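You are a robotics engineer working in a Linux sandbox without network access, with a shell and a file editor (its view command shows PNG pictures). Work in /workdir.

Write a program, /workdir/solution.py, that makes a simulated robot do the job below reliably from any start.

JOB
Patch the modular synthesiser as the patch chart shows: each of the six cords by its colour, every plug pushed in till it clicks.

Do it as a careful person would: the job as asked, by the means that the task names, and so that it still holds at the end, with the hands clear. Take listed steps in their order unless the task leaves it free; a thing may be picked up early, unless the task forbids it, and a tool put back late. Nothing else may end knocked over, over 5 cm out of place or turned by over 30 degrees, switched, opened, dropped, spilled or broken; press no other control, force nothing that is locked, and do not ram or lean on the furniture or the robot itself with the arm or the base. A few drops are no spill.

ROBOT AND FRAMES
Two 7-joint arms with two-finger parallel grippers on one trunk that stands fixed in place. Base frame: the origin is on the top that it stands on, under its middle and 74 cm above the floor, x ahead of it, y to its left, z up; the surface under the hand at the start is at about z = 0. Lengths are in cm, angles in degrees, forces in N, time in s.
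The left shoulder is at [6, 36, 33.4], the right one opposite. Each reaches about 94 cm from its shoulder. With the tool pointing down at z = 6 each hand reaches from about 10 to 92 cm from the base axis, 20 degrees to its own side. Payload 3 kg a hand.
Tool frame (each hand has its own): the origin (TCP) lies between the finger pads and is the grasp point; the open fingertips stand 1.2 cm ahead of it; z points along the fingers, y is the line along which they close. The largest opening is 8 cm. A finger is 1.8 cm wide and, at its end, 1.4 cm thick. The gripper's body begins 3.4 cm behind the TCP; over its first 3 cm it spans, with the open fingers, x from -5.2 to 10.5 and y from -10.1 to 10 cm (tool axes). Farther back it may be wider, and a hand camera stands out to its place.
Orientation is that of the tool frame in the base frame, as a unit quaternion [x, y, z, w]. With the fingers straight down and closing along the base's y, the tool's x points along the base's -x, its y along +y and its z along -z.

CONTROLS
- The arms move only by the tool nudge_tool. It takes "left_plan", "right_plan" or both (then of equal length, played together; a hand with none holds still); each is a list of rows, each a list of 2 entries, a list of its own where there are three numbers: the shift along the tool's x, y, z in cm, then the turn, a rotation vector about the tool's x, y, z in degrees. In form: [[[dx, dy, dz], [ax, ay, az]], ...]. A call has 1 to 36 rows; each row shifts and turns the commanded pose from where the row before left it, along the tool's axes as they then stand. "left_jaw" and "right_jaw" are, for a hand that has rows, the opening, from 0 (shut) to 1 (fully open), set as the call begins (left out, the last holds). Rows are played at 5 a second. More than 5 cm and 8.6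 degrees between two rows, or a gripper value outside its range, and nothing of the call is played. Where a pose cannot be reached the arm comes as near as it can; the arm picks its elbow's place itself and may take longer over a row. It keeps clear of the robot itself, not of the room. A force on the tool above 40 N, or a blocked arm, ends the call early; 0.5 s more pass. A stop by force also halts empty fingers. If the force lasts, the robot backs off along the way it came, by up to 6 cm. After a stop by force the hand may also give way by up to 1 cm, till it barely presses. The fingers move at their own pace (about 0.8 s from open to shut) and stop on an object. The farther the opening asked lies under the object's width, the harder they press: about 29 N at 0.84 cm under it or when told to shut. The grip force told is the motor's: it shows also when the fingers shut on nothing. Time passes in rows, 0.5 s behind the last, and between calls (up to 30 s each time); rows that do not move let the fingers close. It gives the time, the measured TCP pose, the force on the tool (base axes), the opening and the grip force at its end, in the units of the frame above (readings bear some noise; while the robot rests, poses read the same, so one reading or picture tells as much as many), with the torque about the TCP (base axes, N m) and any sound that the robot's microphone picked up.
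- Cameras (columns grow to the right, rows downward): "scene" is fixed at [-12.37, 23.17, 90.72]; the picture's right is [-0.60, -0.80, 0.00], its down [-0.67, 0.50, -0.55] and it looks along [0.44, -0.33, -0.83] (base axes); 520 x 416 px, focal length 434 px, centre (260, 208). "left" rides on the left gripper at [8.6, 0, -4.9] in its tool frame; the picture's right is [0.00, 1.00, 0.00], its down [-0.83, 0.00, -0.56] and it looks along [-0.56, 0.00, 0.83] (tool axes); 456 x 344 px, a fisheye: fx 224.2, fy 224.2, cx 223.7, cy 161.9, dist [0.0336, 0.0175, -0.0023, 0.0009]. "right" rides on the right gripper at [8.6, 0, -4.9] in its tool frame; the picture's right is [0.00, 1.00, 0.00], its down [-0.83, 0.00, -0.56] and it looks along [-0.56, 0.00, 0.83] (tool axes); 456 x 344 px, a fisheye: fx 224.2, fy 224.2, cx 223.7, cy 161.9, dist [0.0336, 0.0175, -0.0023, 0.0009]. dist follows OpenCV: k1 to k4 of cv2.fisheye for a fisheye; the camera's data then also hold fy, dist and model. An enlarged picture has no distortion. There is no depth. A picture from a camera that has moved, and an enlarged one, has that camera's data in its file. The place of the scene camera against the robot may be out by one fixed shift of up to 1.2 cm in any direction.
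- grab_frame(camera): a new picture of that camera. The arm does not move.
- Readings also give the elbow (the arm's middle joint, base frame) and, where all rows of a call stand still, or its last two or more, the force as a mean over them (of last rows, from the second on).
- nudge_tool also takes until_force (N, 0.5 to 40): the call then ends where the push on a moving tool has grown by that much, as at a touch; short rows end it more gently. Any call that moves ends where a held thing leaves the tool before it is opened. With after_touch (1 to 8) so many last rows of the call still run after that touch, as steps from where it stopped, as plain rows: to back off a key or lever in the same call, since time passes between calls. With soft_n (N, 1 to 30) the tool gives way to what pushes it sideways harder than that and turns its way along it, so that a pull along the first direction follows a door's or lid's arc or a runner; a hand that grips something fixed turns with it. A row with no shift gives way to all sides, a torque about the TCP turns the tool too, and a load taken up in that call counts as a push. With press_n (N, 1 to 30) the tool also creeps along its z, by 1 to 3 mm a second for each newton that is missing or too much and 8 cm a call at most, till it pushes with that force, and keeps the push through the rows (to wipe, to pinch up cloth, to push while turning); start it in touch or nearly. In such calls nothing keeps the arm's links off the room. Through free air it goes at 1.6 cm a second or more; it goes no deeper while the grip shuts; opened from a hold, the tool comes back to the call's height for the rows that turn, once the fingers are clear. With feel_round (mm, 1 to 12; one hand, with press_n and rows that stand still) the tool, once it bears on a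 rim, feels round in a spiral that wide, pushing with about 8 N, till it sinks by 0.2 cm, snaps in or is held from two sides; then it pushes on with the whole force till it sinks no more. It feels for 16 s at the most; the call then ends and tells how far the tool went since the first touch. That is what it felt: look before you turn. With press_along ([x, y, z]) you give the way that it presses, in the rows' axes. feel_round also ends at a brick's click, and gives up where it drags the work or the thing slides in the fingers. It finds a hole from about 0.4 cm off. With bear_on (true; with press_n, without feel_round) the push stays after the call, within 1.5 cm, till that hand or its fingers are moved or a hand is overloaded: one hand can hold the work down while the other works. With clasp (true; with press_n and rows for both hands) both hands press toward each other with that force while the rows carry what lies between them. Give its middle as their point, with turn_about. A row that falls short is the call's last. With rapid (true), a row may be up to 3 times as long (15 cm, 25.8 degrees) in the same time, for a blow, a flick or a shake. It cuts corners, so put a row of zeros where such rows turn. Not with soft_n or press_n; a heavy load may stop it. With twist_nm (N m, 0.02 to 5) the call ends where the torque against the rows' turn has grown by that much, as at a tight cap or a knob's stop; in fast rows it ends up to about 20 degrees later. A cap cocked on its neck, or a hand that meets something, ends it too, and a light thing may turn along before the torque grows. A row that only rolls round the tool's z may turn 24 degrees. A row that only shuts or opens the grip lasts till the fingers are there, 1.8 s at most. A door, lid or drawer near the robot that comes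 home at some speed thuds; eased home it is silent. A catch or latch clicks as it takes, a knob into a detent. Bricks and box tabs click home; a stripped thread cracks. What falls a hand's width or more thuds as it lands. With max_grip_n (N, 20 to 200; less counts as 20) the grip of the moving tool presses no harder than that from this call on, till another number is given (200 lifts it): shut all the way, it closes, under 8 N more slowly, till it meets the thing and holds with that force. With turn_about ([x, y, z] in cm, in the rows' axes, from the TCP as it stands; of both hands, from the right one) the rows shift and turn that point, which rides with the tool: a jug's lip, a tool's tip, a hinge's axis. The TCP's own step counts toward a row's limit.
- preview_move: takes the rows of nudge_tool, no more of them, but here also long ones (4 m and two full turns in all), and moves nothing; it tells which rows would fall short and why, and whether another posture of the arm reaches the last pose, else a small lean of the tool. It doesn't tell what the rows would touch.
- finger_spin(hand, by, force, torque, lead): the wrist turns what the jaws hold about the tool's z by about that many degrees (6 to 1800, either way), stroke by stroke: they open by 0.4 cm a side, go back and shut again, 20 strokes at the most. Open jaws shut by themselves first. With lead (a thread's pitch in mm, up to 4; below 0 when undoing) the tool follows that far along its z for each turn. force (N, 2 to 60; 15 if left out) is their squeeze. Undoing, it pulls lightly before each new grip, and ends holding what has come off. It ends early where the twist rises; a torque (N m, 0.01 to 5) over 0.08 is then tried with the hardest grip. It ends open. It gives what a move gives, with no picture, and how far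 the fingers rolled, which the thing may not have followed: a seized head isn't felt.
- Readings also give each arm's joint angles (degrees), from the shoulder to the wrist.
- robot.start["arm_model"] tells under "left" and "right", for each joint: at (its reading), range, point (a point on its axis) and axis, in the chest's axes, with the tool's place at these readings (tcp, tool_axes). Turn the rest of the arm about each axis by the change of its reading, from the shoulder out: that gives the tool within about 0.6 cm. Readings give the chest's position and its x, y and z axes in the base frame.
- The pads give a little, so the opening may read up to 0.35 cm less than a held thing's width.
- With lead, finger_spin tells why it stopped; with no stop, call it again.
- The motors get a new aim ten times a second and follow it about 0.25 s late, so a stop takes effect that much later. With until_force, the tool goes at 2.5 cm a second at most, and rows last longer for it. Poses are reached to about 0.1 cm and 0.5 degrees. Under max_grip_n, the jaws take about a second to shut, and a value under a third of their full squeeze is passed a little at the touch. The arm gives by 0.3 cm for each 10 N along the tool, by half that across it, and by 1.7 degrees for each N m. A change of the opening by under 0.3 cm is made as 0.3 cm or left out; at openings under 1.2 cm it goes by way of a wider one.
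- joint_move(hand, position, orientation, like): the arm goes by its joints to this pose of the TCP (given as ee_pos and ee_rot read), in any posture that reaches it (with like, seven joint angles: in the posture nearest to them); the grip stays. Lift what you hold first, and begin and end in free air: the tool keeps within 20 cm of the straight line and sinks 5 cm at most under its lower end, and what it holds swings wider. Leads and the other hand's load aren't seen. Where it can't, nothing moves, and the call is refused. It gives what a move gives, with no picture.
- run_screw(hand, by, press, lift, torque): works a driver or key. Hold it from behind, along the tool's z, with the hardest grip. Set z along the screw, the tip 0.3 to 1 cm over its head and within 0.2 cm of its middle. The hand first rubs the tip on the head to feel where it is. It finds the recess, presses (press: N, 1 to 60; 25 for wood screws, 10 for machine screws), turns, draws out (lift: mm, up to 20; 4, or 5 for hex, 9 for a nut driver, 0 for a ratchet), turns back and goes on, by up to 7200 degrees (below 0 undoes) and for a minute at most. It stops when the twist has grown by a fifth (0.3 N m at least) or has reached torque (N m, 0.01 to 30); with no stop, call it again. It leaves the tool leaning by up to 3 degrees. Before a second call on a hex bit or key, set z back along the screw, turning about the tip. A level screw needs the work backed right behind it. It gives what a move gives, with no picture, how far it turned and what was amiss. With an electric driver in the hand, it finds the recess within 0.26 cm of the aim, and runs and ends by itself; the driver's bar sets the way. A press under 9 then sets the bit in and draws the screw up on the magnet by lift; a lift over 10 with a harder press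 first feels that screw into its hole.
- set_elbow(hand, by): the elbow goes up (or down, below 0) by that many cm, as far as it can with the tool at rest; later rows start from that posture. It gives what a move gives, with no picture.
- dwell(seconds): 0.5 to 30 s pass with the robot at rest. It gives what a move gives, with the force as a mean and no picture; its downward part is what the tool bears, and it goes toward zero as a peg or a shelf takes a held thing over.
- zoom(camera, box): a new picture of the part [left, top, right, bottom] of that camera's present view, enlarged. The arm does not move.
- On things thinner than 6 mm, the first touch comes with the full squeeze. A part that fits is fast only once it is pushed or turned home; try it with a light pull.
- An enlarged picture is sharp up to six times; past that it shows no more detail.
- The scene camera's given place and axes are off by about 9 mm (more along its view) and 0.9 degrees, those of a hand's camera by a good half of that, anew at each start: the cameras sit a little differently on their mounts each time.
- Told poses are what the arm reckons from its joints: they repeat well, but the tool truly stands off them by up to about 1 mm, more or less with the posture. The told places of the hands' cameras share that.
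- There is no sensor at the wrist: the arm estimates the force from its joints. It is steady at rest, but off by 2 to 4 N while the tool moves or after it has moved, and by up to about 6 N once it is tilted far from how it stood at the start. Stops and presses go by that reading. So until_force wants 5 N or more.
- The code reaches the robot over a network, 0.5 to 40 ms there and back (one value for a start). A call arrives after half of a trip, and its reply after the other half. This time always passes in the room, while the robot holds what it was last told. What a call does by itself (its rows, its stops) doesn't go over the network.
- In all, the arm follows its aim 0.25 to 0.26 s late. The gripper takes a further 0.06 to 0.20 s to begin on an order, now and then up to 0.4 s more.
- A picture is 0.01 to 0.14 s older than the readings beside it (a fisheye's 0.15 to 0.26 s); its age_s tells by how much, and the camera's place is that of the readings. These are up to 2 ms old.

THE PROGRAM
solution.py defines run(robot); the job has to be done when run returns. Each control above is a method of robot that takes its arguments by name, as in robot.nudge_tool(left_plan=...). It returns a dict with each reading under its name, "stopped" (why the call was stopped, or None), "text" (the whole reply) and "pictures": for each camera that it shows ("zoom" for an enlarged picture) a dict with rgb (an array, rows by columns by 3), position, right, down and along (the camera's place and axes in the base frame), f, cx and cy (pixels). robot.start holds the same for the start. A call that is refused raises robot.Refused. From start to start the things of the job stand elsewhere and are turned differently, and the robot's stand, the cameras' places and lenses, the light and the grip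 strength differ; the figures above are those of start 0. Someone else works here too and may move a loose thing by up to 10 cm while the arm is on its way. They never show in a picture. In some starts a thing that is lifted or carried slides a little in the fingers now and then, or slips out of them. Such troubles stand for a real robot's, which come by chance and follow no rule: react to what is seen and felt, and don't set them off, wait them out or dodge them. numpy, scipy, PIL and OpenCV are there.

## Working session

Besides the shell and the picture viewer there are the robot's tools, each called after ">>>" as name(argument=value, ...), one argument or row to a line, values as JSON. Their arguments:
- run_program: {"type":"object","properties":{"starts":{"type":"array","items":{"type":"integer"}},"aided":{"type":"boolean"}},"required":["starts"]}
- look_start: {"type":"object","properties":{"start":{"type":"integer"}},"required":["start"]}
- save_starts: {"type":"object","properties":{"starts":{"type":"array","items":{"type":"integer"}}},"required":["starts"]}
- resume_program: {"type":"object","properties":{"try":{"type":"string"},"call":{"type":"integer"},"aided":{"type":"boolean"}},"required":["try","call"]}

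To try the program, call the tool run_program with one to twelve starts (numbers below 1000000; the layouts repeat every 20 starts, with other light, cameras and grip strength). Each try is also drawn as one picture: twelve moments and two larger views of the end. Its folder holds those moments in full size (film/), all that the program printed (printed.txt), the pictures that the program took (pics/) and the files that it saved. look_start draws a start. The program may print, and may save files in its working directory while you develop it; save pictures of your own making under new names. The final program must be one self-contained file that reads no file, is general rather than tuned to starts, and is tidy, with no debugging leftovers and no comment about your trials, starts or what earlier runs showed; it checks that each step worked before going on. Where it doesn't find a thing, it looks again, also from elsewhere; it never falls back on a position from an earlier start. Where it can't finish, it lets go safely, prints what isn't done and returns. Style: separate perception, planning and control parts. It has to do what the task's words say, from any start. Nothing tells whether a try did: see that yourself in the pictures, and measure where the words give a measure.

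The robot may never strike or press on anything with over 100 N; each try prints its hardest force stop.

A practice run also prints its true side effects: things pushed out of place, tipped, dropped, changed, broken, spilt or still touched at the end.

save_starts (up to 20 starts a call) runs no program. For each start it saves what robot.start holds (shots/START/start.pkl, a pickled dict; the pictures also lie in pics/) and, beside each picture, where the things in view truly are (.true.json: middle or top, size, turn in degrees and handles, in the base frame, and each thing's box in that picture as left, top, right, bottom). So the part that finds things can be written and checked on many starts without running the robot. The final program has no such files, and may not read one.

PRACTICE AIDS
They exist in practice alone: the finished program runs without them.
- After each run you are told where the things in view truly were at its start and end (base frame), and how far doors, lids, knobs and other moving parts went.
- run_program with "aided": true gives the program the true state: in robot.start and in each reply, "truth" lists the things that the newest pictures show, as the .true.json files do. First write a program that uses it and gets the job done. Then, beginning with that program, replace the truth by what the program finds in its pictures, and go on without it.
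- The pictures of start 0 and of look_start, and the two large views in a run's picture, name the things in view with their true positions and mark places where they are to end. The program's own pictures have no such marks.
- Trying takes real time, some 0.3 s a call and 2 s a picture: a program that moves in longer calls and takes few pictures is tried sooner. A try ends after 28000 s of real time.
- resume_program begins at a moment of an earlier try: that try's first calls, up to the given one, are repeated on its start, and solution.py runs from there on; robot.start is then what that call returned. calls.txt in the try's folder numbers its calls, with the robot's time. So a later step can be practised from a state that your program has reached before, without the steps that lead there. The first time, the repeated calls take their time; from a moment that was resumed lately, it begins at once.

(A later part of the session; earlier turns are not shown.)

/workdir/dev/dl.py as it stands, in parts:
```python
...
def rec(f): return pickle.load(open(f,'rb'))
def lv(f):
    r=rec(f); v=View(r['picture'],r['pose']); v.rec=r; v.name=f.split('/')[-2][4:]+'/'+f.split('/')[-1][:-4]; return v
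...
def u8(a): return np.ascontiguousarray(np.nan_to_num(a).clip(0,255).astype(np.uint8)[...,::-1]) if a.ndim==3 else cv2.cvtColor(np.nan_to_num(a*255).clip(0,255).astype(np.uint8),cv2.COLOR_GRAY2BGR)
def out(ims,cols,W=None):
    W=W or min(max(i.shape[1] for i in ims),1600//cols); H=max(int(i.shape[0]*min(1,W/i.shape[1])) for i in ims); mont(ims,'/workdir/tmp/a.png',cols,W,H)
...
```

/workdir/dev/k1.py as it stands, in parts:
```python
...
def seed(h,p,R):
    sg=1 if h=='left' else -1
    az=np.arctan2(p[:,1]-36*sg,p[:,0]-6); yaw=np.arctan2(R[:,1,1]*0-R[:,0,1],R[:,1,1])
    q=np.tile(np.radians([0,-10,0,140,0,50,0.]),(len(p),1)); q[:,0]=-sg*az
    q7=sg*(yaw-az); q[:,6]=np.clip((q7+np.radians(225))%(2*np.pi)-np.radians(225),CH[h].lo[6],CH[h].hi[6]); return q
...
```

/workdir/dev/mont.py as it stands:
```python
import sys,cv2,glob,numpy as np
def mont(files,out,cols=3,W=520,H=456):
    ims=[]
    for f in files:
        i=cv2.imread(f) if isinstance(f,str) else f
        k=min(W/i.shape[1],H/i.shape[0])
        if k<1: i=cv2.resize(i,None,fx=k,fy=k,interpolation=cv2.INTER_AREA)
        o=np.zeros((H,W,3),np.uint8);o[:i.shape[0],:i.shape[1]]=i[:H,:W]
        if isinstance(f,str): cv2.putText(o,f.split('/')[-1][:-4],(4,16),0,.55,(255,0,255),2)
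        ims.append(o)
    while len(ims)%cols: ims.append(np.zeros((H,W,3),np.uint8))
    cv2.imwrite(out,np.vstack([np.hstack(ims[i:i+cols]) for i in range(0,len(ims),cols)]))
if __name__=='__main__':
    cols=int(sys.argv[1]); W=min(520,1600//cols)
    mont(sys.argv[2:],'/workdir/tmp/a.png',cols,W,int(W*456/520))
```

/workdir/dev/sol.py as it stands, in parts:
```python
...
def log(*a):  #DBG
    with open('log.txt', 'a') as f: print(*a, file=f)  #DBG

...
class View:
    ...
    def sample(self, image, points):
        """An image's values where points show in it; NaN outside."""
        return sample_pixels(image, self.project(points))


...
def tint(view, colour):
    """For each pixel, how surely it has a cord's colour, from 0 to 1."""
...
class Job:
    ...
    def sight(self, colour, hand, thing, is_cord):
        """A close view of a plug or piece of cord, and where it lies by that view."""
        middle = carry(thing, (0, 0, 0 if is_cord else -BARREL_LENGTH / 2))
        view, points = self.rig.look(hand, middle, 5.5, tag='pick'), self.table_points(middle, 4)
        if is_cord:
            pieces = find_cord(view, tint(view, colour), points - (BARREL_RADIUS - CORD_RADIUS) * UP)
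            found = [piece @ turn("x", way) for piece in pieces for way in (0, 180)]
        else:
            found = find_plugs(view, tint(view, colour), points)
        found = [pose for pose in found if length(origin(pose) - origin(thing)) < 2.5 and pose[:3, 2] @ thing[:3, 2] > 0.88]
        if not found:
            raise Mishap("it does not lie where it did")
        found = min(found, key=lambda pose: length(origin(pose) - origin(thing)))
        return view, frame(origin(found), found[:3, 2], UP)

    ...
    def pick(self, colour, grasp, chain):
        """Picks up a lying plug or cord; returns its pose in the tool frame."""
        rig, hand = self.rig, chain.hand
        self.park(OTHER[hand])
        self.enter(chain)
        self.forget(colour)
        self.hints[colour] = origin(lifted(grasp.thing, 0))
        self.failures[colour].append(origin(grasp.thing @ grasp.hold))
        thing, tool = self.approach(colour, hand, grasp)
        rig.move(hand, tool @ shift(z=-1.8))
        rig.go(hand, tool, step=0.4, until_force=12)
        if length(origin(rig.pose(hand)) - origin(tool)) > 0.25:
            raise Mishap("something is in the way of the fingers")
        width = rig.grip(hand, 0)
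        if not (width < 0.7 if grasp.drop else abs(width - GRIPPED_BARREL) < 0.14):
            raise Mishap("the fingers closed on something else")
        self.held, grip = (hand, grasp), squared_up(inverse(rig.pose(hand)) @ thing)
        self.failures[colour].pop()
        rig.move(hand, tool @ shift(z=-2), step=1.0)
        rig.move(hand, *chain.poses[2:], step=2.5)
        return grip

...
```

```bash
cd /workdir; sed -n 291,600p dev/src/50_task.py; cat dev/sm.sh dev/ed.py dev/dl.py dev/show.py dev/build.sh
```

```text
        self.enter(staging, leash(origin(rig.pose(hand)), anchor))
        self.hints[colour] = origin(lifted(staging.poses[0] if grasp.drop else down, 0))
        self.lower(staging, -1)
        rig.go(hand, shift(z=0.15) @ down, step=0.6, until_force=12)
        self.let_go(hand)
        rig.move(hand, staging.poses[-2])

    def let_go(self, hand, opening=PICK_OPENING):
        self.rig.grip(hand, opening)
        self.held = None

    def check_hold(self, hand):
        if abs(self.rig.width(hand) - GRIPPED_BARREL) > 0.16:
            raise Mishap(f"the {hand} hand has lost the barrel")

    # ---------------------------------------------------------------------------- from hand to hand

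    def measure(self, colour, hand, views, grip, foreign=()):
        """The held plug's pose in the tool frame by views given in that frame, or as it was if they don't show it."""
        found, share = fit_plug(views, colour, grip, (0.2, 0.03, 0.35, 0.7, 7), self.rig.width(hand), foreign)
        log('  measured', colour, hand, 'change', origin(inverse(grip) @ found), rotation_vector(inverse(grip) @ found), round(share, 2), true_grip(self.rig, colour, hand, found))  #DBG
        return found if share > LEAST_SHARE else grip

    def hand_over(self, colour, plan, grip, anchor):
        """Passes the plug to the other hand; returns its pose in that hand's frame."""
        rig, giver, taker = self.rig, plan.offer.hand, plan.take.hand
        self.enter(plan.offer, leash(origin(rig.pose(giver)), anchor))
        if plan.landing is not None:
            self.hints[colour] = origin(lifted(plan.landing, 0))
            self.lower(plan.offer, -1)
        self.check_hold(giver)
        rig.grip(taker, TAKE_OPENING)
        self.enter(plan.take)
        tool = rig.pose(giver)
        middle = carry(tool @ grip, (0, 0, -1))
        rig.note = dict(colour=colour, holder=giver, grip=grip)  #DBG
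        views = [in_tool(rig.look(taker, middle, 3, tag='offer'), tool)]
        rig.move(taker, plan.take.poses[1])
        views += [in_tool(rig.look(hand, middle, 3, tag='offer'), tool) for hand in (taker, giver)]
        self.check_hold(giver)
        grip = self.measure(colour, giver, views, grip, (0, 1))
        slide, pitch = origin(plan.grasp.hold @ grip)[2], rotation_vector(GIVE @ grip)[1]
        log('  offered', origin(GIVE @ grip), round(pitch, 1))  #DBG
        if abs(slide) > 0.65 or abs(pitch) > 24:
            raise Mishap("the plug sits badly in the fingers")
        aim = grip @ shift(z=-PAD_MIDDLE) @ turn("y", np.clip(pitch, -8, 14) - pitch) @ shift(z=PAD_MIDDLE - slide)
        line_up, take = (tool @ aim @ plan.grasp.hold @ inverse(plan.offer.poses[-2]) @ pose for pose in plan.take.poses[2:4])
        rig.move(taker, between(*plan.take.poses[:2], 0.5), line_up, step=1.5)
        rig.move(taker, take, step=0.7, until_force=14)
        rig.grip(taker, 0)
        self.check_hold(taker)
        grip = squared_up(inverse(rig.pose(taker)) @ tool @ grip)
        self.let_go(giver, 3)
        self.held = (taker, Grasp(None, SLANTING, None))
        rig.move(giver, plan.offer.poses[-1], step=1.5)
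        rig.note = dict(colour=colour, holder=taker, grip=grip)  #DBG
        views = []
        for pose in (take @ turn("z", -ROLL), take @ turn("z", ROLL)):
            rig.move(taker, pose)
            views.append(in_tool(rig.look(giver, carry(pose @ grip, (0, 0, -1)), 3, tag='held'), rig.pose(taker)))
        views.append(in_tool(rig.look(taker, carry(pose @ grip, (0, 0, -1)), 3, tag='held'), rig.pose(taker)))
        self.check_hold(taker)
        grip = self.measure(colour, taker, views, grip, (0, 1))
        log('  held', origin(grip), rotation_vector(grip))  #DBG
        rig.move(taker, take)
        self.park(giver)
        return grip

    # ---------------------------------------------------------------------------- at the jack

    def aim(self, hand, jack):
        """Where a hand that hovers over a jack finds its mouth."""
        panel = self.panels[hand]
        view = self.rig.look(hand, carry(panel, JACKS[jack]) + 1.5 * UP, 5.5, tag='aim')
        panel, shows = refine_panel(view, panel, jack, self.seated)
        log('  aim', jack, shows)  #DBG
        self.last_view = view  #DBG
        return carry(panel, JACKS[jack])

    def insert(self, colour, hand, jack, grip, facing):
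        """Puts the held plug into the jack and pushes it home, with the tool's x axis facing the given way."""
        rig = self.rig
        seat = frame(carry(self.panels[hand], JACKS[jack]), -UP, facing) @ inverse(grip)
        rig.move(hand, shift(z=6) @ seat, step=2.5)
        rig.move(hand, shift(z=AIM_HEIGHT) @ seat, step=1.2, until_force=15)
        self.check_hold(hand)
        rig.note = dict(colour=colour, holder=hand, grip=grip, jack=jack, seated=dict(self.seated))  #DBG
        plug = frame(self.aim(hand, jack), -UP, facing)
        self.measure(colour, hand, [in_tool(self.last_view, rig.pose(hand))], grip)  #DBG
        clicks = rig.clicks
        self.find_hole(hand, plug @ inverse(grip), grip[:3, 2])
        home = rig.clicks > clicks or self.push(hand, grip[:3, 2], (14, 19, 24))
        self.let_go(hand, LOOSE_OPENING)
        self.seat(jack, colour)
        home = home or self.push_by_shoulder(hand, plug)
        log('  RESULT', colour, jack, hand, home, rig.state['time_s'])  #DBG
        if not home:
            self.draw_out(hand, jack, shift(z=0.5) @ plug @ TAKE)
            raise Mishap("the plug does not click")
        rig.move(hand, lifted(rig.pose(hand), OVER_PLUGS))
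        self.park(hand)

    def seat(self, jack, colour):
        self.seated[jack] = colour
        self.world.put(f"plug {jack}", at(self.planner.mouth(jack) + 1.9 * UP), (0, 0, 1.6), BARREL_RADIUS)

    def unseat(self, jack):
        del self.seated[jack]
        self.world.drop(f"plug {jack}")

    def find_hole(self, hand, seat, way):
        """Lowers the pin gently into the jack; where it meets the rim, feels round for the hole."""
        rig = self.rig

        def inside():
            log('  peck', round(rig.pose(hand)[2, 3] - seat[2, 3], 2), (origin(rig.pose(hand)) - origin(seat))[:2], rig.force(hand))  #DBG
            return rig.pose(hand)[2, 3] - seat[2, 3] < PIN_LENGTH - 0.35

        for x, feel in ((0, 3), (0.3, 5), (-0.3, 5)):
            rig.go(hand, shift(z=PIN_LENGTH + 0.6) @ seat @ shift(x), step=0.5)
            rig.go(hand, shift(z=PIN_LENGTH - 0.8) @ seat @ shift(x), step=0.15, until_force=9)
            if inside():
                return
            rig.press(hand, 11, way, feel)
            if inside():
                return
        raise Mishap("the pin does not find the hole")

    def push(self, hand, way, forces):
        """Pushes harder and harder, at last feeling round, till the plug clicks; then takes the load off."""
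        rig = self.rig
        clicked = any(rig.press(hand, force, way) for force in forces) or rig.press(hand, forces[-1], way, feel=2)
        log('  push', clicked, rig.force(hand), origin(rig.pose(hand)))  #DBG
        return rig.press(hand, 4, way) or clicked

    def push_by_shoulder(self, hand, plug):
        """Takes the sleeve, so that the fingertips bear on the barrel's back and can't slide, and pushes."""
        rig = self.rig
        rig.move(hand, plug @ shift(z=-BARREL_LENGTH - FINGERTIP - 0.85), step=1.0)
        clicked = rig.grip(hand, 0) < 0.85 and self.push(hand, UP, (20, 25, 30))
        rig.grip(hand, LOOSE_OPENING)
        return clicked

    def draw_out(self, hand, jack, tool):
        """Takes a plug that stands in a jack by its barrel and pulls it out."""
        rig = self.rig
        rig.move(hand, tool, step=0.7, until_force=15)
        rig.grip(hand, 0)
        self.check_hold(hand)
        rig.go(hand, shift(z=4) @ tool, step=0.4)
        self.check_hold(hand)
        self.held = (hand, Grasp(None, SLANTING, None))
        self.unseat(jack)

    def unplug(self, colour):
        """Pulls out the one plug of a cord whose other end is out of reach."""
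        rig, jack = self.rig, next(jack for jack in self.patch[colour] if jack in self.seated)
        way = unit((self.hints[colour] - self.planner.mouth(jack)) * [1, 1, 0])
        chain = min((self.planner.insertion(hand, jack, way, self.seated, (FULL_DROP, 25, OVER_PLUGS)) for hand in HANDS),
                    key=lambda chain: chain.cost)
        if np.isinf(chain.cost):
            raise Mishap("no hand can pull its plug out again")
        log('UNPLUG', colour, jack, chain.hand)  #DBG
        self.park(OTHER[chain.hand])
        self.enter(chain)
        rig.move(chain.hand, *chain.poses[1:-2], shift(z=4.5) @ chain.poses[-1], opening=PICK_OPENING)
        self.draw_out(chain.hand, jack, frame(self.aim(chain.hand, jack), -UP, chain.poses[-1][:3, 0]) @ TAKE)
        self.forget(colour)
        self.put_down(colour)

    # ---------------------------------------------------------------------------- when a step fails

    def back_off(self, hand):
        """Opens a hand that carries nothing, and draws it back from whatever it is close to."""
        rig = self.rig
        rig.grip(hand, max(rig.width(hand), PICK_OPENING))
        place = origin(rig.pose(hand))
        if self.world.distance(place) < 6 or length(place - origin(rig.pose(OTHER[hand]))) < 9:
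            rig.go(hand, rig.pose(hand) @ shift(z=-7), step=1.5, until_force=20)

    def put_down(self, colour):
        """Lifts what a hand holds clear and lays it on the table."""
        rig, (hand, grasp), scene = self.rig, self.held, self.scene(colour)
        if not grasp.drop and abs(rig.width(hand) - GRIPPED_BARREL) > 0.16:
            grasp = Grasp(None, shift(x=2) @ GIVE, None)
        self.park(OTHER[hand])
        top = HANGING if scene.anchor is None else OVER_PLUGS
        rig.go(hand, lifted(rig.pose(hand), max(top, rig.pose(hand)[2, 3])), step=0.5, until_force=20)
        staging = self.planner.staging(hand, grasp, rig.joints(hand), self.planner.pickers(scene.jacks, self.seated), scene)
        if np.isinf(staging.cost):
            raise Mishap("there is no place to lay the cord")
        self.lay(colour, staging, scene.anchor)

    def recover(self, colour):
        """Leaves both hands empty and clear, with the cord on the table if a hand still has it."""
        rig = self.rig
        for chance in range(4, -1, -1):
            try:
                if self.held and (rig.width(self.held[0]) < EMPTY or not chance):
                    self.hints[colour], self.held = origin(lifted(rig.pose(self.held[0]), 0)), None
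                for hand in HANDS:
                    if not self.held or self.held[0] != hand:
                        self.back_off(hand)
                return self.held and self.put_down(colour)
            except (Mishap, rig.robot.Refused) as mishap:
                print(f"Putting down the {colour} cord: {mishap}.")
                log('MISHAP in recovery', mishap)  #DBG

    # ---------------------------------------------------------------------------- the job

    def advance(self, colour, stuck):
        """One step with a cord: plugs in one end, or else gets it to lie where that can be done."""
        rig = self.rig
        self.locate(colour)
        scene = self.scene(colour)
        for _ in range(0 if stuck and scene.anchor is not None else 2):
            plan = self.planner.transfer(self.lying[colour], scene)
            if plan is not None:
                log('PLAN', colour, round(plan.cost, 1), plan.pick.hand, plan.jack, rig.state['time_s'], '' if plan.landing is None else (origin(plan.landing), heading(plan.landing[:3, 2]).round()))  #DBG
                grip = self.hand_over(colour, plan, self.pick(colour, plan.grasp, plan.pick), scene.anchor)
                taker = plan.take.hand
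                self.enter(plan.insertion, leash_to_jack(origin(rig.pose(taker)), scene.anchor, plan.landing))
                return self.insert(colour, taker, plan.jack, grip, plan.insertion.poses[-1][:3, 0])
            plan = self.planner.restaging(self.lying[colour], self.cords[colour], scene)
            if plan is not None:
                log('RESTAGE', colour, rig.state['time_s'])  #DBG
                self.pick(colour, *plan[:2])
                return self.lay(colour, plan[2], scene.anchor)
        if scene.anchor is not None:
            return self.unplug(colour)
        self.forget(colour)
        raise Mishap("no hand can take it")

    def connect(self, colour, steps):
        """Works on a cord till both its plugs are in, for so many steps at most."""
        idle = 0
        for _ in range(steps):
            left = self.open_jacks(colour)
            if not left:
                return
            try:
                self.advance(colour, idle >= 5)
            except (Mishap, self.rig.robot.Refused) as mishap:
                print(f"The {colour} cord: {mishap}.")
                log('MISHAP', colour, mishap, self.rig.state['time_s'])  #DBG
                self.recover(colour)
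            idle = idle + 1 if self.open_jacks(colour) == left else 0

    def inspect(self):
        """Looks whether the plugs stand in their jacks, and takes note of those that don't."""
        panel = self.planner.panel
        for y, side in ((10, 0.3), (-10, -0.3), (10, -0.4), (-10, 0.4)):
            target = carry(panel, (-3, y, 1.5))
            hand = self.watch(target, 30, panel[:3, :3] @ (-0.7, side, 1), 20)
            self.rig.note = dict(seated=dict(self.seated), panel=self.panels[hand])  #DBG
            self.rig.look(hand, target, 12, tag='check')

    def order(self):
        """The cords from the back row to the front, so that no loop falls over an open jack."""
        def key(colour):
            places = np.array([JACKS[jack] for jack in self.patch[colour]])
            return -places[:, 0].sum(), np.ptp(places[:, 1])
        return sorted(self.patch, key=key)

    def undone(self):
        return [colour for colour in CORD_COLOURS if self.open_jacks(colour)]


GRIPPED_BARREL, EMPTY, PAD_MIDDLE = 1.08, 0.03, 1.85
LEAST_SHARE = 0.45
SEARCH_ZONES = ((-16, 30), (6, 32), (-16, -30), (6, -32), (-20, 0), (-5, 48), (-5, -48), (14, 0))


def run(robot):
    job = Job(robot)
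    t0 = time.time()  #DBG
    try:
        job.survey()
        for steps in (7, 12):
            for colour in job.order():
                job.connect(colour, steps)
                log('real', time.time() - t0)  #DBG
        job.inspect()
        for hand in HANDS:
            job.park(hand)
    except (Mishap, robot.Refused) as mishap:
        print(f"Stopped: {mishap}.")
        log('MISHAP', mishap)  #DBG
    if job.undone():
        print("Not patched:", ", ".join(job.undone()))
#!/bin/bash
# sm.sh RUN [pattern]: short summary of logs
for d in /workdir/runs/$1_*; do echo "== ${d##*/}"; grep -E "${2:-TRUE|peck|push|RESULT|MISS|MISHAP|REFUSED|POSTURE|^PLAN|restage}" $d/log.txt | sed -E 's/np.float64//g; s/array//g; s/ +/ /g; s/([0-9]\.[0-9]{2})[0-9]+/\1/g; s/stopped in row[^;]*;.*/STOP/' | cut -c1-${3:-150}; done
B,S,P,C,T=['/workdir/dev/src/'+x for x in ('10_base.py','20_see.py','30_plan.py','40_ctrl.py','50_task.py')]
def sub(f,a,b,n=1):
    s=open(f).read(); assert a in s,(f,a); open(f,'w').write(s.replace(a,b) if n==0 else s.replace(a,b,n))
def cut(f,a,b,new):
    "replace from marker a up to (not including) marker b"
    s=open(f).read(); i=s.index(a); j=s.index(b,i+1) if b else len(s); open(f,'w').write(s[:i]+new+s[j:])
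import sys;sys.path.insert(0,'/workdir/dev')
from sol import *
import sol,glob
from mont import mont
sol.log=print
def rec(f): return pickle.load(open(f,'rb'))
def lv(f):
    r=rec(f); v=View(r['picture'],r['pose']); v.rec=r; v.name=f.split('/')[-2][4:]+'/'+f.split('/')[-1][:-4]; return v
def lvs(pat): return [lv(f) for f in sorted(glob.glob('/workdir/runs/'+pat))]
def u8(a): return np.ascontiguousarray(np.nan_to_num(a).clip(0,255).astype(np.uint8)[...,::-1]) if a.ndim==3 else cv2.cvtColor(np.nan_to_num(a*255).clip(0,255).astype(np.uint8),cv2.COLOR_GRAY2BGR)
def out(ims,cols,W=None):
    W=W or min(max(i.shape[1] for i in ims),1600//cols); H=max(int(i.shape[0]*min(1,W/i.shape[1])) for i in ims); mont(ims,'/workdir/tmp/a.png',cols,W,H)
def things(v):
    t=v.rec['truth']; return (t['things'] if isinstance(t,dict) else t) or []
def draw_fit(crop=None):
    (placed,pose),traces,good=fit_plug.last; k=0; ims=[]
    for v,(P,F,N,W) in zip(placed,traces):
        o=u8(v.rgb.astype(float)); px=v.project(carry(pose,P)); tip=v.project(carry(pose,[[0,0,1.2],[0,0,0]]))
        z=1
        if crop: 
            c=v.project(carry(pose,[0,0,-1.])); h=crop*v.focal[0]/length(origin(pose)-v.eye); z=200/h
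            o=cv2.warpAffine(o,np.array([[z,0,200-z*c[0]],[0,z,200-z*c[1]]]),(400,400),flags=cv2.INTER_CUBIC); px,F,tip=[(a-c)*z+200 for a in (px,F,tip)]
        for a,b in zip(px,F):
            cv2.circle(o,tuple((a*8).astype(int)),10,(255,255,255),-1,cv2.LINE_AA,3); cv2.circle(o,tuple((b*8).astype(int)),8,(0,255,0) if good[k] else (255,0,255),-1,cv2.LINE_AA,3); k+=1
        cv2.circle(o,tuple((tip[0]*8).astype(int)),16,(0,0,255),-1,cv2.LINE_AA,3)
        ims.append(o)
    return ims
import sys,pickle,cv2,numpy as np
sys.path.insert(0,'/workdir/dev')
from mont import mont
cols=int(sys.argv[1]); ims=[]
for f in sys.argv[2:]:
    if f.endswith('.pkl'):
        i=np.ascontiguousarray(pickle.load(open(f,'rb'))['picture']['rgb'][:,:,::-1])
        cv2.putText(i,f.split('start')[-1][:-4],(4,20),0,.7,(255,0,255),2)
    else: i=cv2.imread(f)
    ims.append(i)
W=min(520,1600//cols); H=max(int(i.shape[0]*min(1,W/i.shape[1])) for i in ims)
mont(ims,'/workdir/tmp/a.png',cols,W,H)
#!/bin/bash
# build.sh [final] : concatenates dev/src into solution.py
cd /workdir
if [ "$1" = final ]; then cat dev/src/*.py | grep -v '#DBG' | sed -E "s/, tag=('[^']*'|f'[^']*'|tag)//" > solution.py; else cat dev/src/*.py "$@" > solution.py; fi
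python3 -m py_compile solution.py && cp solution.py dev/sol.py
```

```bash
cd /workdir; sed -n 278,330p dev/src/30_plan.py
```

```text
        """A posture from which the hand's camera sees a target from about that distance and direction."""
        direction = unit(np.asarray(direction, float))
        offsets = unit(direction + self.rng.normal(0, np.radians(spread) / 1.5, (90, 3)))
        eyes = target + offsets * distance
        poses = [frame(eyes, -offsets, self.rng.normal(size=eyes.shape)) @ turn("x", -AIM_ABOVE) @ inverse(mount)]
        joints, costs = self.stage(hand, poses, 8, now, other, tries=2)
        costs += 2 * (np.degrees(length(offsets - direction)) / spread) ** 2
        costs[~self.in_sight(eyes, target, {OTHER[hand]: other})] = np.inf
        costs[self.clearance(hand, joints[0], 8, other) < 2.5] = np.inf
        return Chain(hand, poses, joints, costs)


# Where the tools stand in the frame of the plug that they hold: the giver upright or, at a cost, leaning a little;
# the taker lengthwise; and the taker when it lets a plug fall flat.
GIVE = frame((0.8, 0, 0.1), (-1, 0, 0), (0, 0, 1))
GIVES = ((GIVE, 0.0), (shift(-0.15, 0, -0.8) @ turn("y", -10) @ shift(0.4, 0, 0.8) @ GIVE, 1.0),
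         (shift(-0.42, 0, -0.7) @ turn("y", 8) @ shift(0.4, 0, 0.8) @ GIVE, 1.0))
TAKE = shift(z=-2.2)
SLANTING = shift(z=PIN_LENGTH) @ turn("y", -50) @ shift(z=-PIN_LENGTH) @ TAKE
TAIL = np.array([0, 0, -BARREL_LENGTH - SLEEVE_LENGTH])
PICK_OPENING, TAKE_OPENING, LOOSE_OPENING = 2.5, 4.5, 1.9
ROLL = 42.0
FINGERTIP, FINGER_HALF_WIDTH = 1.2, 0.9
HOVER, AIM_HEIGHT, OVER_PLUGS, FULL_DROP, HANGING = 7.0, 2.4, 16.0, 35.0, 43.0

# `thing` is a lying plug or piece of cord, `hold` the tool's pose in its frame, and `drop`, for a piece of cord,
# how far the longer end will hang.
Grasp = namedtuple("Grasp", "thing hold drop")
Transfer = namedtuple("Transfer", "cost grasp pick offer take jack insertion landing")
# What bears on one cord: its open jacks, where its seated end is, all seated plugs, points on the other cords and
# on all lying plugs, where grasps have failed, and how the arms stand.
Scene = namedtuple("Scene", "jacks anchor seated litter plugs failures postures")


def lifted(pose, height):
    """The same pose at another height."""
    return shift(z=height - pose[..., 2, 3]) @ pose


def between(first, second, share):
    """A pose on the straight way from one pose to another."""
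    change = inverse(first) @ second
    return first @ at(origin(change) * share) @ spin(rotation_vector(change) * share)


def squared(values, scale):
    return (np.maximum(values, 0) / scale) ** 2


def nearest(points, others):
    """For each point, how far it is on the table to the nearest of the others."""
    return cKDTree(others[:, :2]).query(points[..., :2])[0] if len(others) else np.full(points.shape[:-1], 99.0)
```

```bash
cd /workdir; dev/sm.sh 023 "^PLAN|RESTAGE|UNPLUG|MISHAP|RESULT" 90 | awk '/^==/{print; next}{printf "%s | ", $0} END{print ""}' | sed -E 's/\(\(\[[^|]*\|/|/g; s/MISHAP/M/g; s/it does not lie where it did/NOTLIE/g; s/something is in the way of the fingers/BLOCK/g; s/RESULT/OK/g' | cut -c1-2600
```

```text
== 023_start42
PLAN green 5.6 left FILTER SWEEP 49.4 |  OK green FILTER SWEEP right True 130.2 | PLAN green 3.8 right WOBBLE SINE 137.3  |  OK green WOBBLE SINE left True 203.6 | RESTAGE orange 207.7 | PLAN orange 3.2 left AMPLIFIER INPUT 249.6 |  OK orange AMPLIFIER INPUT right True 328.7 | PLAN orange 3.0 right FILTER OUT 335.6  |  OK orange FILTER OUT left True 403.0 | RESTAGE red 406.6 | RESTAGE red 449.9 | PLAN red 3.9 left KEYS PITCH 491.8 |  OK red KEYS PITCH right True 578.5 | PLAN red 2.3 left OSCILLATOR PITCH 586.6  |  OK red OSCILLATOR PITCH right True 654.8 | RESTAGE yellow 660.6 | M yellow NOTLIE 668.9 | RESTAGE yellow 674.3 | PLAN yellow 4.1 left KEYS GATE 719.4 |  OK yellow KEYS GATE right True 797.5 | PLAN yellow 3.3 left ENVELOPE GATE 805.5  |  OK yellow ENVELOPE GATE right True 871.3 | RESTAGE blue 875.1 | PLAN blue 3.5 left FILTER INPUT 914.1 | M blue NOTLIE 928.5 | PLAN blue 6.8 left FILTER INPUT 937.1 | M blue NOTLIE 945.0 | RESTAGE blue 953.3 | PLAN blue 2.9 left FILTER INPUT 994.2 |  OK blue FILTER INPUT right True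 1070.0 | PLAN blue 4.3 left OSCILLATOR TRIANGLE 1077.4  |  OK blue OSCILLATOR TRIANGLE right True 1145.5 | PLAN purple 6.9 right AMPLIFIER LEVEL 1150.4 |  OK purple AMPLIFIER LEVEL left True 1228.7 | PLAN purple 6.6 left ENVELOPE OUT 1236.0  | M purple NOTLIE 1251.2 | PLAN purple 9.5 left ENVELOPE OUT 1260.0  | M purple NOTLIE 1269.1 | RESTAGE purple 1277.8 | PLAN purple 2.3 left ENVELOPE OUT 1318.6  | M purple NOTLIE 1326.8 | PLAN purple 6.3 left ENVELOPE OUT 1335.9  | M purple NOTLIE 1344.2 | UNPLUG purple AMPLIFIER LEVEL left | PLAN purple 2.2 left AMPLIFIER LEVEL 1402.0 |  OK purple AMPLIFIER LEVEL right True 1480.5 | RESTAGE purple 1487.8 | PLAN purple 3.0 left ENVELOPE OUT 1517.5  | M purple NOTLIE 1529.7 | PLAN purple 6.4 left ENVELOPE OUT 1538.4  | M purple NOTLIE 1546.5 | PLAN purple 10.3 left ENVELOPE OUT 1555.0  | M purple NOTLIE 1561.7 | RESTAGE purple 1570.2 | UNPLUG purple AMPLIFIER LEVEL left | PLAN purple 2.5 left AMPLIFIER LEVEL 1651.0 |  OK purple AMPLIFIER LEVEL right True 1728.8 | RESTAGE purple 1736.2 | PLAN purple 7.3 left ENVELOPE OUT 1774.8  |  OK purple ENVELOPE OUT right True 1846.3 | == 023_start43
RESTAGE green 48.3 | PLAN green 6.1 right WOBBLE SINE 85.1 | M green BLOCK 97.3 | RESTAGE green 107.5 | M green NOTLIE 113.4 | PLAN green 9.2 right WOBBLE SINE 118.7 |  OK green WOBBLE SINE left True 200.7 | PLAN green 2.9 right FILTER SWEEP 208.7  |  OK green FILTER SWEEP left True 272.0 | RESTAGE orange 278.2 | PLAN orange 4.4 right AMPLIFIER INPUT 319.1 |  OK orange AMPLIFIER INPUT left True 393.2 | PLAN orange 3.8 right FILTER OUT 401.4  |  OK orange FILTER OUT left True 467.9 | RESTAGE red 472.9 | RESTAGE red 514.0 | PLAN red 3.2 right KEYS PITCH 562.2 |  OK red KEYS PITCH left True 646.1 | PLAN red 5.7 right OSCILLATOR PITCH 653.0  |  OK red OSCILLATOR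 PITCH left True 724.1 | PLAN yellow 4.6 right KEYS GATE 727.8 | M yellow the right hand fell short (STOP | M in recovery the right arm was stopped (stopped (right hand): the force on the tool  | M in recovery the right arm was stopped (stopped (right hand): the force on the tool  | M in recovery the right arm was stopped (stopped (right hand): the force on the tool  | M in recovery the right arm was stopped (stopped (right hand): the force on the tool  | PLAN yellow 3.1 right KEYS GATE 776.0 |  OK yellow KEYS GATE left True 858.1 | PLAN yellow 3.7 right ENVELOPE GATE 867.1  |  OK yellow ENVELOPE GATE left True 934.5 | PLAN blue 2.3 right OSCILLATOR TRIANGLE 938.1 | M blue the plug sits badly in the fingers 974.9 | RESTAGE blue 1016.3 | M blue the fingers closed on something else 1026.1 | RESTAGE blue 1040.0 | PLAN blue 2.4 right OSCILLATOR TRIANGLE 1077.8 | M blue NOTLIE 1085.5 | RESTAGE blue 1096.5 | M blue NOTLIE 1100.5 | RESTAGE blue 1106.0 | RESTAGE blue 1143.8 | PLAN purple 5.2 right AMPLIFIER LEVEL 1181.4 | M purple NOTLIE 1189.4 | PLAN purple 4.3 right AMPLIFIER LEVEL 1197.7 | M purple NOTLIE 1206.4 | PLAN purple 7.4 right AMPLIFIER LEVEL 1211.6 | M purple NOTLIE 1216.5 | RESTAGE purple 1221.9 | M purple NOTLIE 1229.8 | RESTAGE purple 1238.2 | M purple BLOCK 1248.5 | RESTAGE purple 1257.0 | PLAN purple 7.5 right AMPLIFIER LEVEL 1298.6 |  OK purple AMPLIFIER LEVEL left True 1379.4 | PLAN blue 5.5 right OSCILLATOR TRIANGLE 1386.0 | M blue NOTLIE 1398.6 | PLAN blue 9.4 right OSCILLATOR TRIANGLE 1408.9 | M blue NOTLIE 1417.0 | RESTAGE blue 1425.5 | PLAN blue 2.2 right OSCILLATOR TRIANGLE 1463.9 | M blue NOTLIE 1473.0 | PLAN blue 5.6 right OSCILLATOR TRIANGLE 1481.5 | M blue NOTLIE 1489.1 | PLAN blue 9.8 right OSCILLATOR TRIANGLE 1497.3 | M blue NOTLIE 1504.6 | RESTAGE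 blue 1512.7 | RESTAGE blue 1552.0 | PLAN blue 2.1 right OSCILLATOR TRIANGLE 1590.9 | M blue NOTLIE 1603.3 | PLAN blue 5.6 right OSC
RESTAGE green 48.8 | RESTAGE green 86.0 | M green BLOCK 97.7 | RESTAGE green 106.1 | M green BLOCK 118.2 | RESTAGE green 126.7 | M green BLOCK 138.7 | RESTAGE green 147.1 | M green BLOCK 158.5 | RESTAGE green 167.1 | PLAN green 5.2 right FILTER SWEEP 204.7 |  OK green FILTER SWEEP left True 280.5 | RESTAGE orange 285.4 | PLAN orange 5.7 right AMPLIFIER INPUT 328.2 |  OK orange AMPLIFIER INPUT left True 410.6 | PLAN orange 8.5 right FILTER OUT 418.8  |  OK orange FILTER OUT left True 491.2 | PLAN red 4.2 right KEYS PITCH 496.9 |  OK red KEYS PITCH left True 574.6 | RESTAGE red 581.5 | PLAN red 1.5 right OSCILLATOR PITCH 614.5  |  OK red OSCILLATOR PITCH left True 678.0 | PLAN yellow 4.2 right KEYS GATE 681.9 |  OK yellow KEYS GATE left True 759.1 | PLAN yellow 3.1 right ENVELOPE GATE 768.8  |  OK yellow ENVELOPE GATE left True 837.9 | PLAN blue 3.5 right OSCILLATOR TRIANGLE 841.7 | M blue the pin does not find the hole 923.5 | PLAN blue 2.1 right OSCILLATOR TRIANGLE 960.5 | M blue NOTLIE 973.0 | PLAN blue 5.8 right OSCILLATOR TRIANGLE 982.2 | M blue NOTLIE 990.2 | PLAN blue 9.7 right OSCILLATOR TRIANGLE 998.3 | M blue NOTLIE 1006.0 | RESTAGE blue 1014.9 | PLAN blue 2.5 right OSCILLATOR TRIANGLE 1052.0 | M blue NOTLIE 1059.2 | PLAN blue 6.5 right OSCILLATOR TRIANGLE 1067.6 | M blue NOTLIE 1075.1 | RESTAGE purple 1080.8 | M purple NOTLIE 1091.7 | RESTAGE purple 1101.9 | M purple NOTLIE 1111.2 | RESTAGE purple 1121.0 | M purple NOTLIE 1129.7 | RESTAGE purple 1138.2 | M purple NOTLIE 1146.7 | RESTAGE purple 1156.1 | RESTAGE purple 1195.1 | PLAN purple 4.0 right AMPLIFIER LEVEL 1240.3 | M purple NOTLIE 1246.8 | PLAN green 4.1 right WOBBLE SINE 1249.1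  | M green NOTLIE 1254.7 | UNPLUG green FILTER SWEEP left | PLAN green 4.9 right FILTER SWEEP 1307.7 |  OK green FILTER SWEEP left True 1393.3 | PLAN green 3.7 right WOBBLE SINE 1401.2  |  OK green WOBBLE SINE left True 1472.8 | RESTAGE blue 1477.5 | M blue NOTLIE 1484.1 | PLAN blue 2.5 right OSCILLATOR TRIANGLE 1492.7 | M blue the fingers closed on something else 1506.3 | PLAN blue 3.3 right OSCILLATOR TRIANGLE 1515.2 |  OK blue OSCILLATOR TRIANGLE left True 1594.9 | UNPLUG blue OSCILLATOR TRIANGLE right | PLAN blue 2.4 right OSCILLATOR TRIANGLE 1653.0 | M blue NOTLIE 1662.1 | PLAN blue 2.9 right OSCILLATOR TRIANGLE 1671.3 |  OK blue OSCILLATOR TRIANGLE left True 1751.2 | PLAN blue 3.4 right FILTER INPUT 1761.4  |  OK blue FILTER INPUT left True 1840.1 | M purple no hand can take it 1878.2 | M purple no hand can take it 1912.9 | M purple no hand can take it 1945.9 | M purple no hand can take it 1982.9 | M purple 
RESTAGE green 48.9 | PLAN green 7.1 right FILTER SWEEP 86.0 |  OK green FILTER SWEEP left True 162.4 | PLAN green 3.1 right WOBBLE SINE 170.1  |  OK green WOBBLE SINE left True 234.2 | RESTAGE orange 238.8 | PLAN orange 5.0 right AMPLIFIER INPUT 279.6 |  OK orange AMPLIFIER INPUT left True 357.9 | PLAN orange 7.2 right FILTER OUT 365.8  |  OK orange FILTER OUT left True 455.2 | PLAN red 2.5 right KEYS PITCH 460.6 |  OK red KEYS PITCH left True 534.9 | PLAN red 3.1 right OSCILLATOR PITCH 541.9  |  OK red OSCILLATOR PITCH left True 614.0 | PLAN yellow 3.0 right KEYS GATE 617.6 |  OK yellow KEYS GATE left True 695.4 | PLAN yellow 3.1 right ENVELOPE GATE 703.3  |  OK yellow ENVELOPE GATE left True 778.3 | RESTAGE blue 782.3 | PLAN blue 3.3 right OSCILLATOR TRIANGLE 823.2 | M blue NOTLIE 833.6 | PLAN blue 6.9 right OSCILLATOR TRIANGLE 839.5 | M blue NOTLIE 844.0 |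 RESTAGE blue 849.1 | M blue NOTLIE 854.0 | RESTAGE blue 862.0 | PLAN blue 1.9 right OSCILLATOR TRIANGLE 898.2 | M blue NOTLIE 904.3 | PLAN blue 1.9 right OSCILLATOR TRIANGLE 911.9 | M blue NOTLIE 917.7 | PLAN purple 5.3 right AMPLIFIER LEVEL 920.0 |  OK purple AMPLIFIER LEVEL left True 1005.5 | PLAN purple 3.6 right ENVELOPE OUT 1013.7  | M purple NOTLIE 1018.7 | PLAN purple 6.4 right ENVELOPE OUT 1024.2  | M purple NOTLIE 1027.9 | PLAN purple 10.5 right ENVELOPE OUT 1033.1  | M purple NOTLIE 1036.7 | RESTAGE purple 1045.1 | RESTAGE purple 1075.5 | UNPLUG purple AMPLIFIER LEVEL left | M purple the left hand fell short (out of reach) 1114.3 | PLAN blue 2.9 right OSCILLATOR TRIANGLE 1116.6 | M blue NOTLIE 1130.3 | PLAN blue 6.6 right OSCILLATOR TRIANGLE 1138.7 | M blue NOTLIE 1146.1 | PLAN blue 10.4 right OSCILLATOR TRIANGLE 1157.1 | M blue NOTLIE 1164.9 | RESTAGE blue 1173.3 | M blue NOTLIE 1181.2 | RESTAGE blue 1192.2 | PLAN blue 6.0 right OSCILLATOR TRIANGLE 1235.3 |  OK blue OSCILLATOR TRIANGLE left False 1390.0 | M blue the left hand has lost the barrel 1392.3 | PLAN blue 3.5 right FILTER INPUT 1401.5  |  OK blue FILTER INPUT left True 1476.9 | PLAN purple 3.1 right ENVELOPE OUT 1484.5  | M purple NOTLIE 1491.9 | PLAN purple 6.8 right ENVELOPE OUT 1500.9  | M purple NOTLIE 1507.9 | RESTAGE purple 1516.4 | M purple NOTLIE 1521.0 | RESTAGE purple 1526.5 | M purple NOTLIE 1531.5 | RESTAGE purple 1539.4 | M purple NOTLIE 1543.9 | UNPLUG purple AMPLIFIER LEVEL left | M purple the left hand fell short (out of reach) 1559.9 | UNPLUG purple AMPLIFIER LEVEL left | M purple the left hand fell short (out of reach) 1576.6 | UNPLUG purple AMPLIFIER LEVEL left | M purple the left hand fell short (out of reach)
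RESTAGE green 50.2 | RESTAGE green 94.8 | RESTAGE green 133.8 | PLAN green 9.3 right WOBBLE SINE 175.3 |  OK green WOBBLE SINE left True 260.7 | PLAN green 5.6 left FILTER SWEEP 268.8  |  OK green FILTER SWEEP right True 332.9 | PLAN orange 10.9 left FILTER OUT 337.1 |  OK orange FILTER OUT right True 419.1 | M orange the right hand fell short (out of reach) 420.0 | PLAN orange 10.7 left AMPLIFIER INPUT 430.5  |  OK orange AMPLIFIER INPUT right True 506.9 | PLAN red 3.5 right OSCILLATOR PITCH 513.6 |  OK red OSCILLATOR PITCH left True 589.7 | PLAN red 3.3 right KEYS PITCH 597.1  |  OK red KEYS PITCH left True 669.5 | RESTAGE yellow 673.1 | PLAN yellow 3.4 right KEYS GATE 717.9 |  OK yellow KEYS GATE left True 803.0 | PLAN yellow 6.3 right ENVELOPE GATE 809.7  |  OK yellow ENVELOPE GATE left True 881.1 | PLAN blue 2.6 right OSCILLATOR TRIANGLE 884.8 |  OK blue OSCILLATOR TRIANGLE left True 967.8 | PLAN blue 3.4 right FILTER INPUT 974.7  | M blue NOTLIE 986.8 | PLAN blue 6.4 right FILTER INPUT 996.8  | M blue NOTLIE 1003.2 | PLAN blue 10.4 right FILTER INPUT 1011.5  | M blue NOTLIE 1018.0 | RESTAGE blue 1026.4 | PLAN blue 2.4 right FILTER INPUT 1057.8  |  OK blue FILTER INPUT left True 1123.2 | PLAN purple 5.1 right AMPLIFIER LEVEL 1126.9 |  OK purple AMPLIFIER LEVEL left True 1232.4 | PLAN purple 3.6 right ENVELOPE OUT 1240.1  | M purple NOTLIE 1247.7 | PLAN purple 7.2 right ENVELOPE OUT 1256.5  | M purple NOTLIE 1263.5 | RESTAGE purple 1272.4 | PLAN purple 3.7 right ENVELOPE OUT 1301.9  | M purple NOTLIE 1308.8 | PLAN purple 6.5 right ENVELOPE OUT 1317.5  | M purple NOTLIE 1324.3 | UNPLUG purple AMPLIFIER LEVEL left | PLAN purple 5.2 right AMPLIFIER LEVEL 1382.8 |  OK purple AMPLIFIER LEVEL left False 1504.5 | M purple the plug does not click 1510.0 | PLAN purple 6.9 right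 AMPLIFIER LEVEL 1544.5 |  OK purple AMPLIFIER LEVEL left False 1693.9 | M purple the left hand has lost the barrel 1697.0 | PLAN purple 4.9 right ENVELOPE OUT 1705.5  | M purple NOTLIE 1717.5 | PLAN purple 8.4 right ENVELOPE OUT 1726.1  | M purple NOTLIE 1733.0 | RESTAGE purple 1741.6 | PLAN purple 3.8 right ENVELOPE OUT 1772.5  | M purple NOTLIE 1782.0 | PLAN purple 7.2 right ENVELOPE OUT 1790.6  | M purple NOTLIE 1797.5 | UNPLUG purple AMPLIFIER LEVEL left | M purple the left hand has lost the barrel 1820.6 | UNPLUG purple AMPLIFIER LEVEL left | M purple the left hand has lost the barrel 1836.3 | UNPLUG purple AMPLIFIER LEVEL left | M purple the left hand has lost the barrel 1851.3 | UNPLUG purple AMPLIFIER LEVEL left | M purple the left hand has lost the barrel 1865.9 | UNPLUG purpl
RESTAGE green 49.0 | RESTAGE green 88.0 | M green BLOCK 99.6 | RESTAGE green 108.4 | M green BLOCK 120.4 | RESTAGE green 128.8 | M green BLOCK 140.3 | RESTAGE green 148.8 | M green BLOCK 160.1 | RESTAGE green 168.6 | M green BLOCK 180.1 | RESTAGE green 188.6 | M green BLOCK 200.6 | RESTAGE orange 206.1 | PLAN orange 10.8 right AMPLIFIER INPUT 244.6 | M orange the fingers closed on something else 260.5 | RESTAGE orange 269.2 | PLAN orange 4.4 right AMPLIFIER INPUT 305.6 |  OK orange AMPLIFIER INPUT left True 382.1 | PLAN orange 7.7 right FILTER OUT 390.6  | M orange the right hand fell short (out of reach) 399.9 | PLAN orange 7.0 right FILTER OUT 403.0  | M orange the right hand fell short (out of reach) 407.6 | PLAN orange 6.3 right FILTER OUT 409.9  | M orange the right hand fell short (out of reach) 412.8 | RESTAGE red 415.0 | PLAN red 2.3 right OSCILLATOR PITCH 457.5 |  OK red OSCILLATOR PITCH left True 536.5 | PLAN red 3.6 right KEYS PITCH 543.8  |  OK red KEYS PITCH left True 610.5 |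 RESTAGE yellow 614.2 | PLAN yellow 1.9 right KEYS GATE 653.3 |  OK yellow KEYS GATE left True 729.0 | PLAN yellow 3.7 right ENVELOPE GATE 736.5  |  OK yellow ENVELOPE GATE left True 808.3 | RESTAGE blue 812.1 | PLAN blue 2.8 right OSCILLATOR TRIANGLE 850.2 | M blue NOTLIE 858.4 | PLAN blue 6.8 right OSCILLATOR TRIANGLE 867.0 | M blue NOTLIE 874.2 | PLAN blue 10.7 right OSCILLATOR TRIANGLE 882.7 | M blue NOTLIE 890.0 | RESTAGE blue 898.4 | M blue NOTLIE 907.0 | RESTAGE blue 915.3 | PLAN blue 1.8 right OSCILLATOR TRIANGLE 957.1 | M blue NOTLIE 967.9 | PLAN purple 8.0 right AMPLIFIER LEVEL 973.5 | M purple NOTLIE 984.0 | PLAN purple 12.6 right AMPLIFIER LEVEL 992.7 | M purple NOTLIE 1000.4 | RESTAGE purple 1008.9 | M purple NOTLIE 1015.8 | RESTAGE purple 1024.2 | RESTAGE purple 1070.5 | PLAN purple 6.5 right AMPLIFIER LEVEL 1111.3 | M purple NOTLIE 1119.2 | PLAN purple 10.3 right AMPLIFIER LEVEL 1127.9 | M purple NOTLIE 1132.7 | PLAN green 4.5 right FILTER SWEEP 1135.0 |  OK green FILTER SWEEP left True 1215.2 | PLAN green 2.5 right WOBBLE SINE 1223.0  |  OK green WOBBLE SINE left True 1290.9 | PLAN orange 7.8 right FILTER OUT 1295.5  |  OK orange FILTER OUT left True 1370.0 | PLAN blue 6.7 right OSCILLATOR TRIANGLE 1374.9 | M blue NOTLIE 1383.9 | RESTAGE blue 1393.6 | PLAN blue 7.9 right OSCILLATOR TRIANGLE 1434.5 |  OK blue OSCILLATOR TRIANGLE left True 1522.4 | PLAN blue 4.0 right FILTER INPUT 1529.0  |  OK blue FILTER INPUT left True 1600.3 | RESTAGE purple 1605.3 | PLAN purple 4.9 right AMPLIFIER LEVEL 1646.9 | M purple NOTLIE 1654.9 | PLAN purple 8.6 right AMPLIFIER 
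RESTAGE green 50.3 | PLAN green 3.7 right FILTER SWEEP 85.7 |  OK green FILTER SWEEP left True 167.5 | PLAN green 2.8 right WOBBLE SINE 175.3  |  OK green WOBBLE SINE left True 253.9 | RESTAGE orange 257.8 | RESTAGE orange 293.7 | M orange BLOCK 306.3 | PLAN orange 11.6 right FILTER OUT 315.7 | M orange BLOCK 326.8 | RESTAGE orange 335.9 | PLAN orange 3.6 right AMPLIFIER INPUT 376.1 |  OK orange AMPLIFIER INPUT left True 455.0 | PLAN orange 2.9 right FILTER OUT 463.3  |  OK orange FILTER OUT left True 526.5 | RESTAGE red 532.7 | PLAN red 10.4 right KEYS PITCH 574.5 | M red the right hand fell short (out of reach) 583.7 | PLAN red 8.4 right KEYS PITCH 586.1 | M red the right hand fell short (out of reach) 590.0 | PLAN red 8.5 right KEYS PITCH 592.2 | M red the right hand fell short (out of reach) 596.1 | PLAN red 8.5 right KEYS PITCH 598.3 | M red the right hand fell short (out of reach) 601.7 | PLAN red 8.4 right KEYS PITCH 603.9 | M red the right hand fell short (out of reach) 607.5 | PLAN red 8.4 right KEYS PITCH 609.7 | M red the right hand fell short (out of reach) 614.0 | PLAN yellow 5.3 right KEYS GATE 616.3 | M yellow BLOCK 632.1 | RESTAGE yellow 640.4 | PLAN yellow 4.9 right KEYS GATE 681.8 |  OK yellow KEYS GATE left True 763.7 | PLAN yellow 3.8 right ENVELOPE GATE 772.3  |  OK yellow ENVELOPE GATE left True 869.7 | RESTAGE blue 873.6 | M blue NOTLIE 879.7 | PLAN blue 2.4 left OSCILLATOR TRIANGLE 885.5 | M blue the plug sits badly in the fingers 922.3 | PLAN blue 3.7 right OSCILLATOR TRIANGLE 963.0 |  OK blue OSCILLATOR TRIANGLE left True 1044.8 | PLAN blue 3.6 right FILTER INPUT 1053.4  |  OK blue FILTER INPUT left True 1122.5 | PLAN purple 4.3 right AMPLIFIER LEVEL 1127.2 | M purple NOTLIE 1135.3 | RESTAGE purple 1143.9 | M purple the right hand fell short (out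 of reach) 1176.0 | PLAN purple 4.0 right AMPLIFIER LEVEL 1214.2 | M purple NOTLIE 1221.9 | PLAN purple 7.6 right AMPLIFIER LEVEL 1231.0 | M purple NOTLIE 1235.9 | PLAN purple 12.2 right AMPLIFIER LEVEL 1241.3 |  OK purple AMPLIFIER LEVEL left True 1318.2 | PLAN purple 4.9 right ENVELOPE OUT 1326.0  | M purple NOTLIE 1333.3 | PLAN purple 8.3 right ENVELOPE OUT 1342.2  | M purple NOTLIE 1349.1 | PLAN red 5.6 right KEYS PITCH 1354.7 |  OK red KEYS PITCH left True 1436.8 | PLAN red 2.8 right OSCILLATOR PITCH 1443.0  |  OK red OSCILLATOR PITCH left True 1512.1 | PLAN purple 4.9 right ENVELOPE OUT 1518.5  | M purple NOTLIE 1525.6 | RESTAGE purple 1534.4 | PLAN purple 3.0 right ENVELOPE OUT 1565.0  | M purple NOTLIE 1568.7 | PLAN purple 7.8 right ENVELOPE OUT 1573.7  | M purple NOTLIE 1577.2 |
RESTAGE green 48.5 | PLAN green 5.1 left FILTER SWEEP 103.2 |  OK green FILTER SWEEP right True 175.5 | UNPLUG green FILTER SWEEP left | PLAN green 4.5 left FILTER SWEEP 231.0 |  OK green FILTER SWEEP right True 306.4 | UNPLUG green FILTER SWEEP left | PLAN green 6.4 right FILTER SWEEP 364.1 |  OK green FILTER SWEEP left True 449.8 | UNPLUG green FILTER SWEEP left | RESTAGE orange 501.4 | PLAN orange 2.9 left FILTER OUT 540.6 | M orange the plug sits badly in the fingers 580.2 | PLAN orange 4.3 left FILTER OUT 618.1 | M orange the plug sits badly in the fingers 657.0 | PLAN orange 2.8 right FILTER OUT 694.9 |  OK orange FILTER OUT left True 778.9 | PLAN orange 3.5 right AMPLIFIER INPUT 785.5  |  OK orange AMPLIFIER INPUT left True 848.8 | RESTAGE red 852.9 | RESTAGE red 894.7 | PLAN red 7.4 left KEYS PITCH 936.4 |  OK red KEYS PITCH right True 1024.4 | RESTAGE red 1033.2 | PLAN red 6.8 left OSCILLATOR PITCH 1063.0  |  OK red OSCILLATOR PITCH right True 1130.6 | RESTAGE yellow 1136.8 | PLAN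 yellow 6.9 left KEYS GATE 1183.1 |  OK yellow KEYS GATE right True 1270.1 | RESTAGE yellow 1277.8 | PLAN yellow 3.8 left ENVELOPE GATE 1309.1  |  OK yellow ENVELOPE GATE right True 1371.6 | PLAN blue 3.2 left FILTER INPUT 1376.2 |  OK blue FILTER INPUT right True 1449.7 | PLAN blue 3.7 left OSCILLATOR TRIANGLE 1456.6  |  OK blue OSCILLATOR TRIANGLE right True 1526.4 | M blue the right arm was stopped (stopped (right hand): the force on the tool passed  | PLAN purple 3.4 right AMPLIFIER LEVEL 1533.3 | M purple the right arm was stopped (stopped (right hand): the force on the tool passe | PLAN purple 3.2 right AMPLIFIER LEVEL 1538.3 | M purple the right arm was stopped (stopped (right hand): the force on the tool passe | PLAN purple 3.0 right AMPLIFIER LEVEL 1543.3 | M purple the right arm was stopped (stopped (right hand): the force on the tool passe | PLAN purple 3.3 right AMPLIFIER LEVEL 1552.7 | M purple the right arm was stopped (stopped (right hand): the force on the tool passe | PLAN purple 3.0 right AMPLIFIER LEVEL 1559.6 | M purple NOTLIE 1566.6 | PLAN purple 7.2 right AMPLIFIER LEVEL 1574.8 |  OK purple AMPLIFIER LEVEL left True 1654.0 | PLAN purple 3.2 left ENVELOPE OUT 1660.3  | M purple NOTLIE 1672.7 | PLAN green 6.1 left FILTER SWEEP 1679.0 |  OK green FILTER SWEEP right True 1761.2 | UNPLUG green FILTER SWEEP left | PLAN green 4.3 left FILTER SWEEP 1824.6 |  OK green FILTER SWEEP right False 1951.8 | M green the plug does not click 1957.3 | PLAN green 6.4 right FILTER SWEEP 1994.9 |  OK green FILTER SWEEP left True 2073.9 | UNPLUG green FILTER SWEEP left |
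```

```bash
cd /workdir; cat > dev/notlie.py <<'E'
from dl import *
import re,random
L=[]
for d in sorted(glob.glob('/workdir/runs/%s_*'%sys.argv[1])):
    last=None
    for l in open(d+'/log.txt'):
        m=re.search(r'shot (\S+)',l)
        if m: last=m.group(1)
        if l.startswith('MISHAP') and sys.argv[2] in l: L.append(d+'/'+last+'.pkl')
print(len(L)); pickle.dump(L,open('/workdir/tmp/L.pkl','wb'))
random.seed(1); S=random.sample(L,min(len(L),12)); ims=[]
for f in sorted(S):
    v=lv(f); v.cast=v.rec['cast']; c=v.rec['note']['colour']
    a=u8(v.rgb.astype(float)); cv2.putText(a,v.name[:15]+c,(4,24),0,.9,(255,0,255),2); ims+= [a,u8(tint(v,c))]
out(ims,6)
E
cd dev; python3 notlie.py 023 "not lie"
```

```text
119
```

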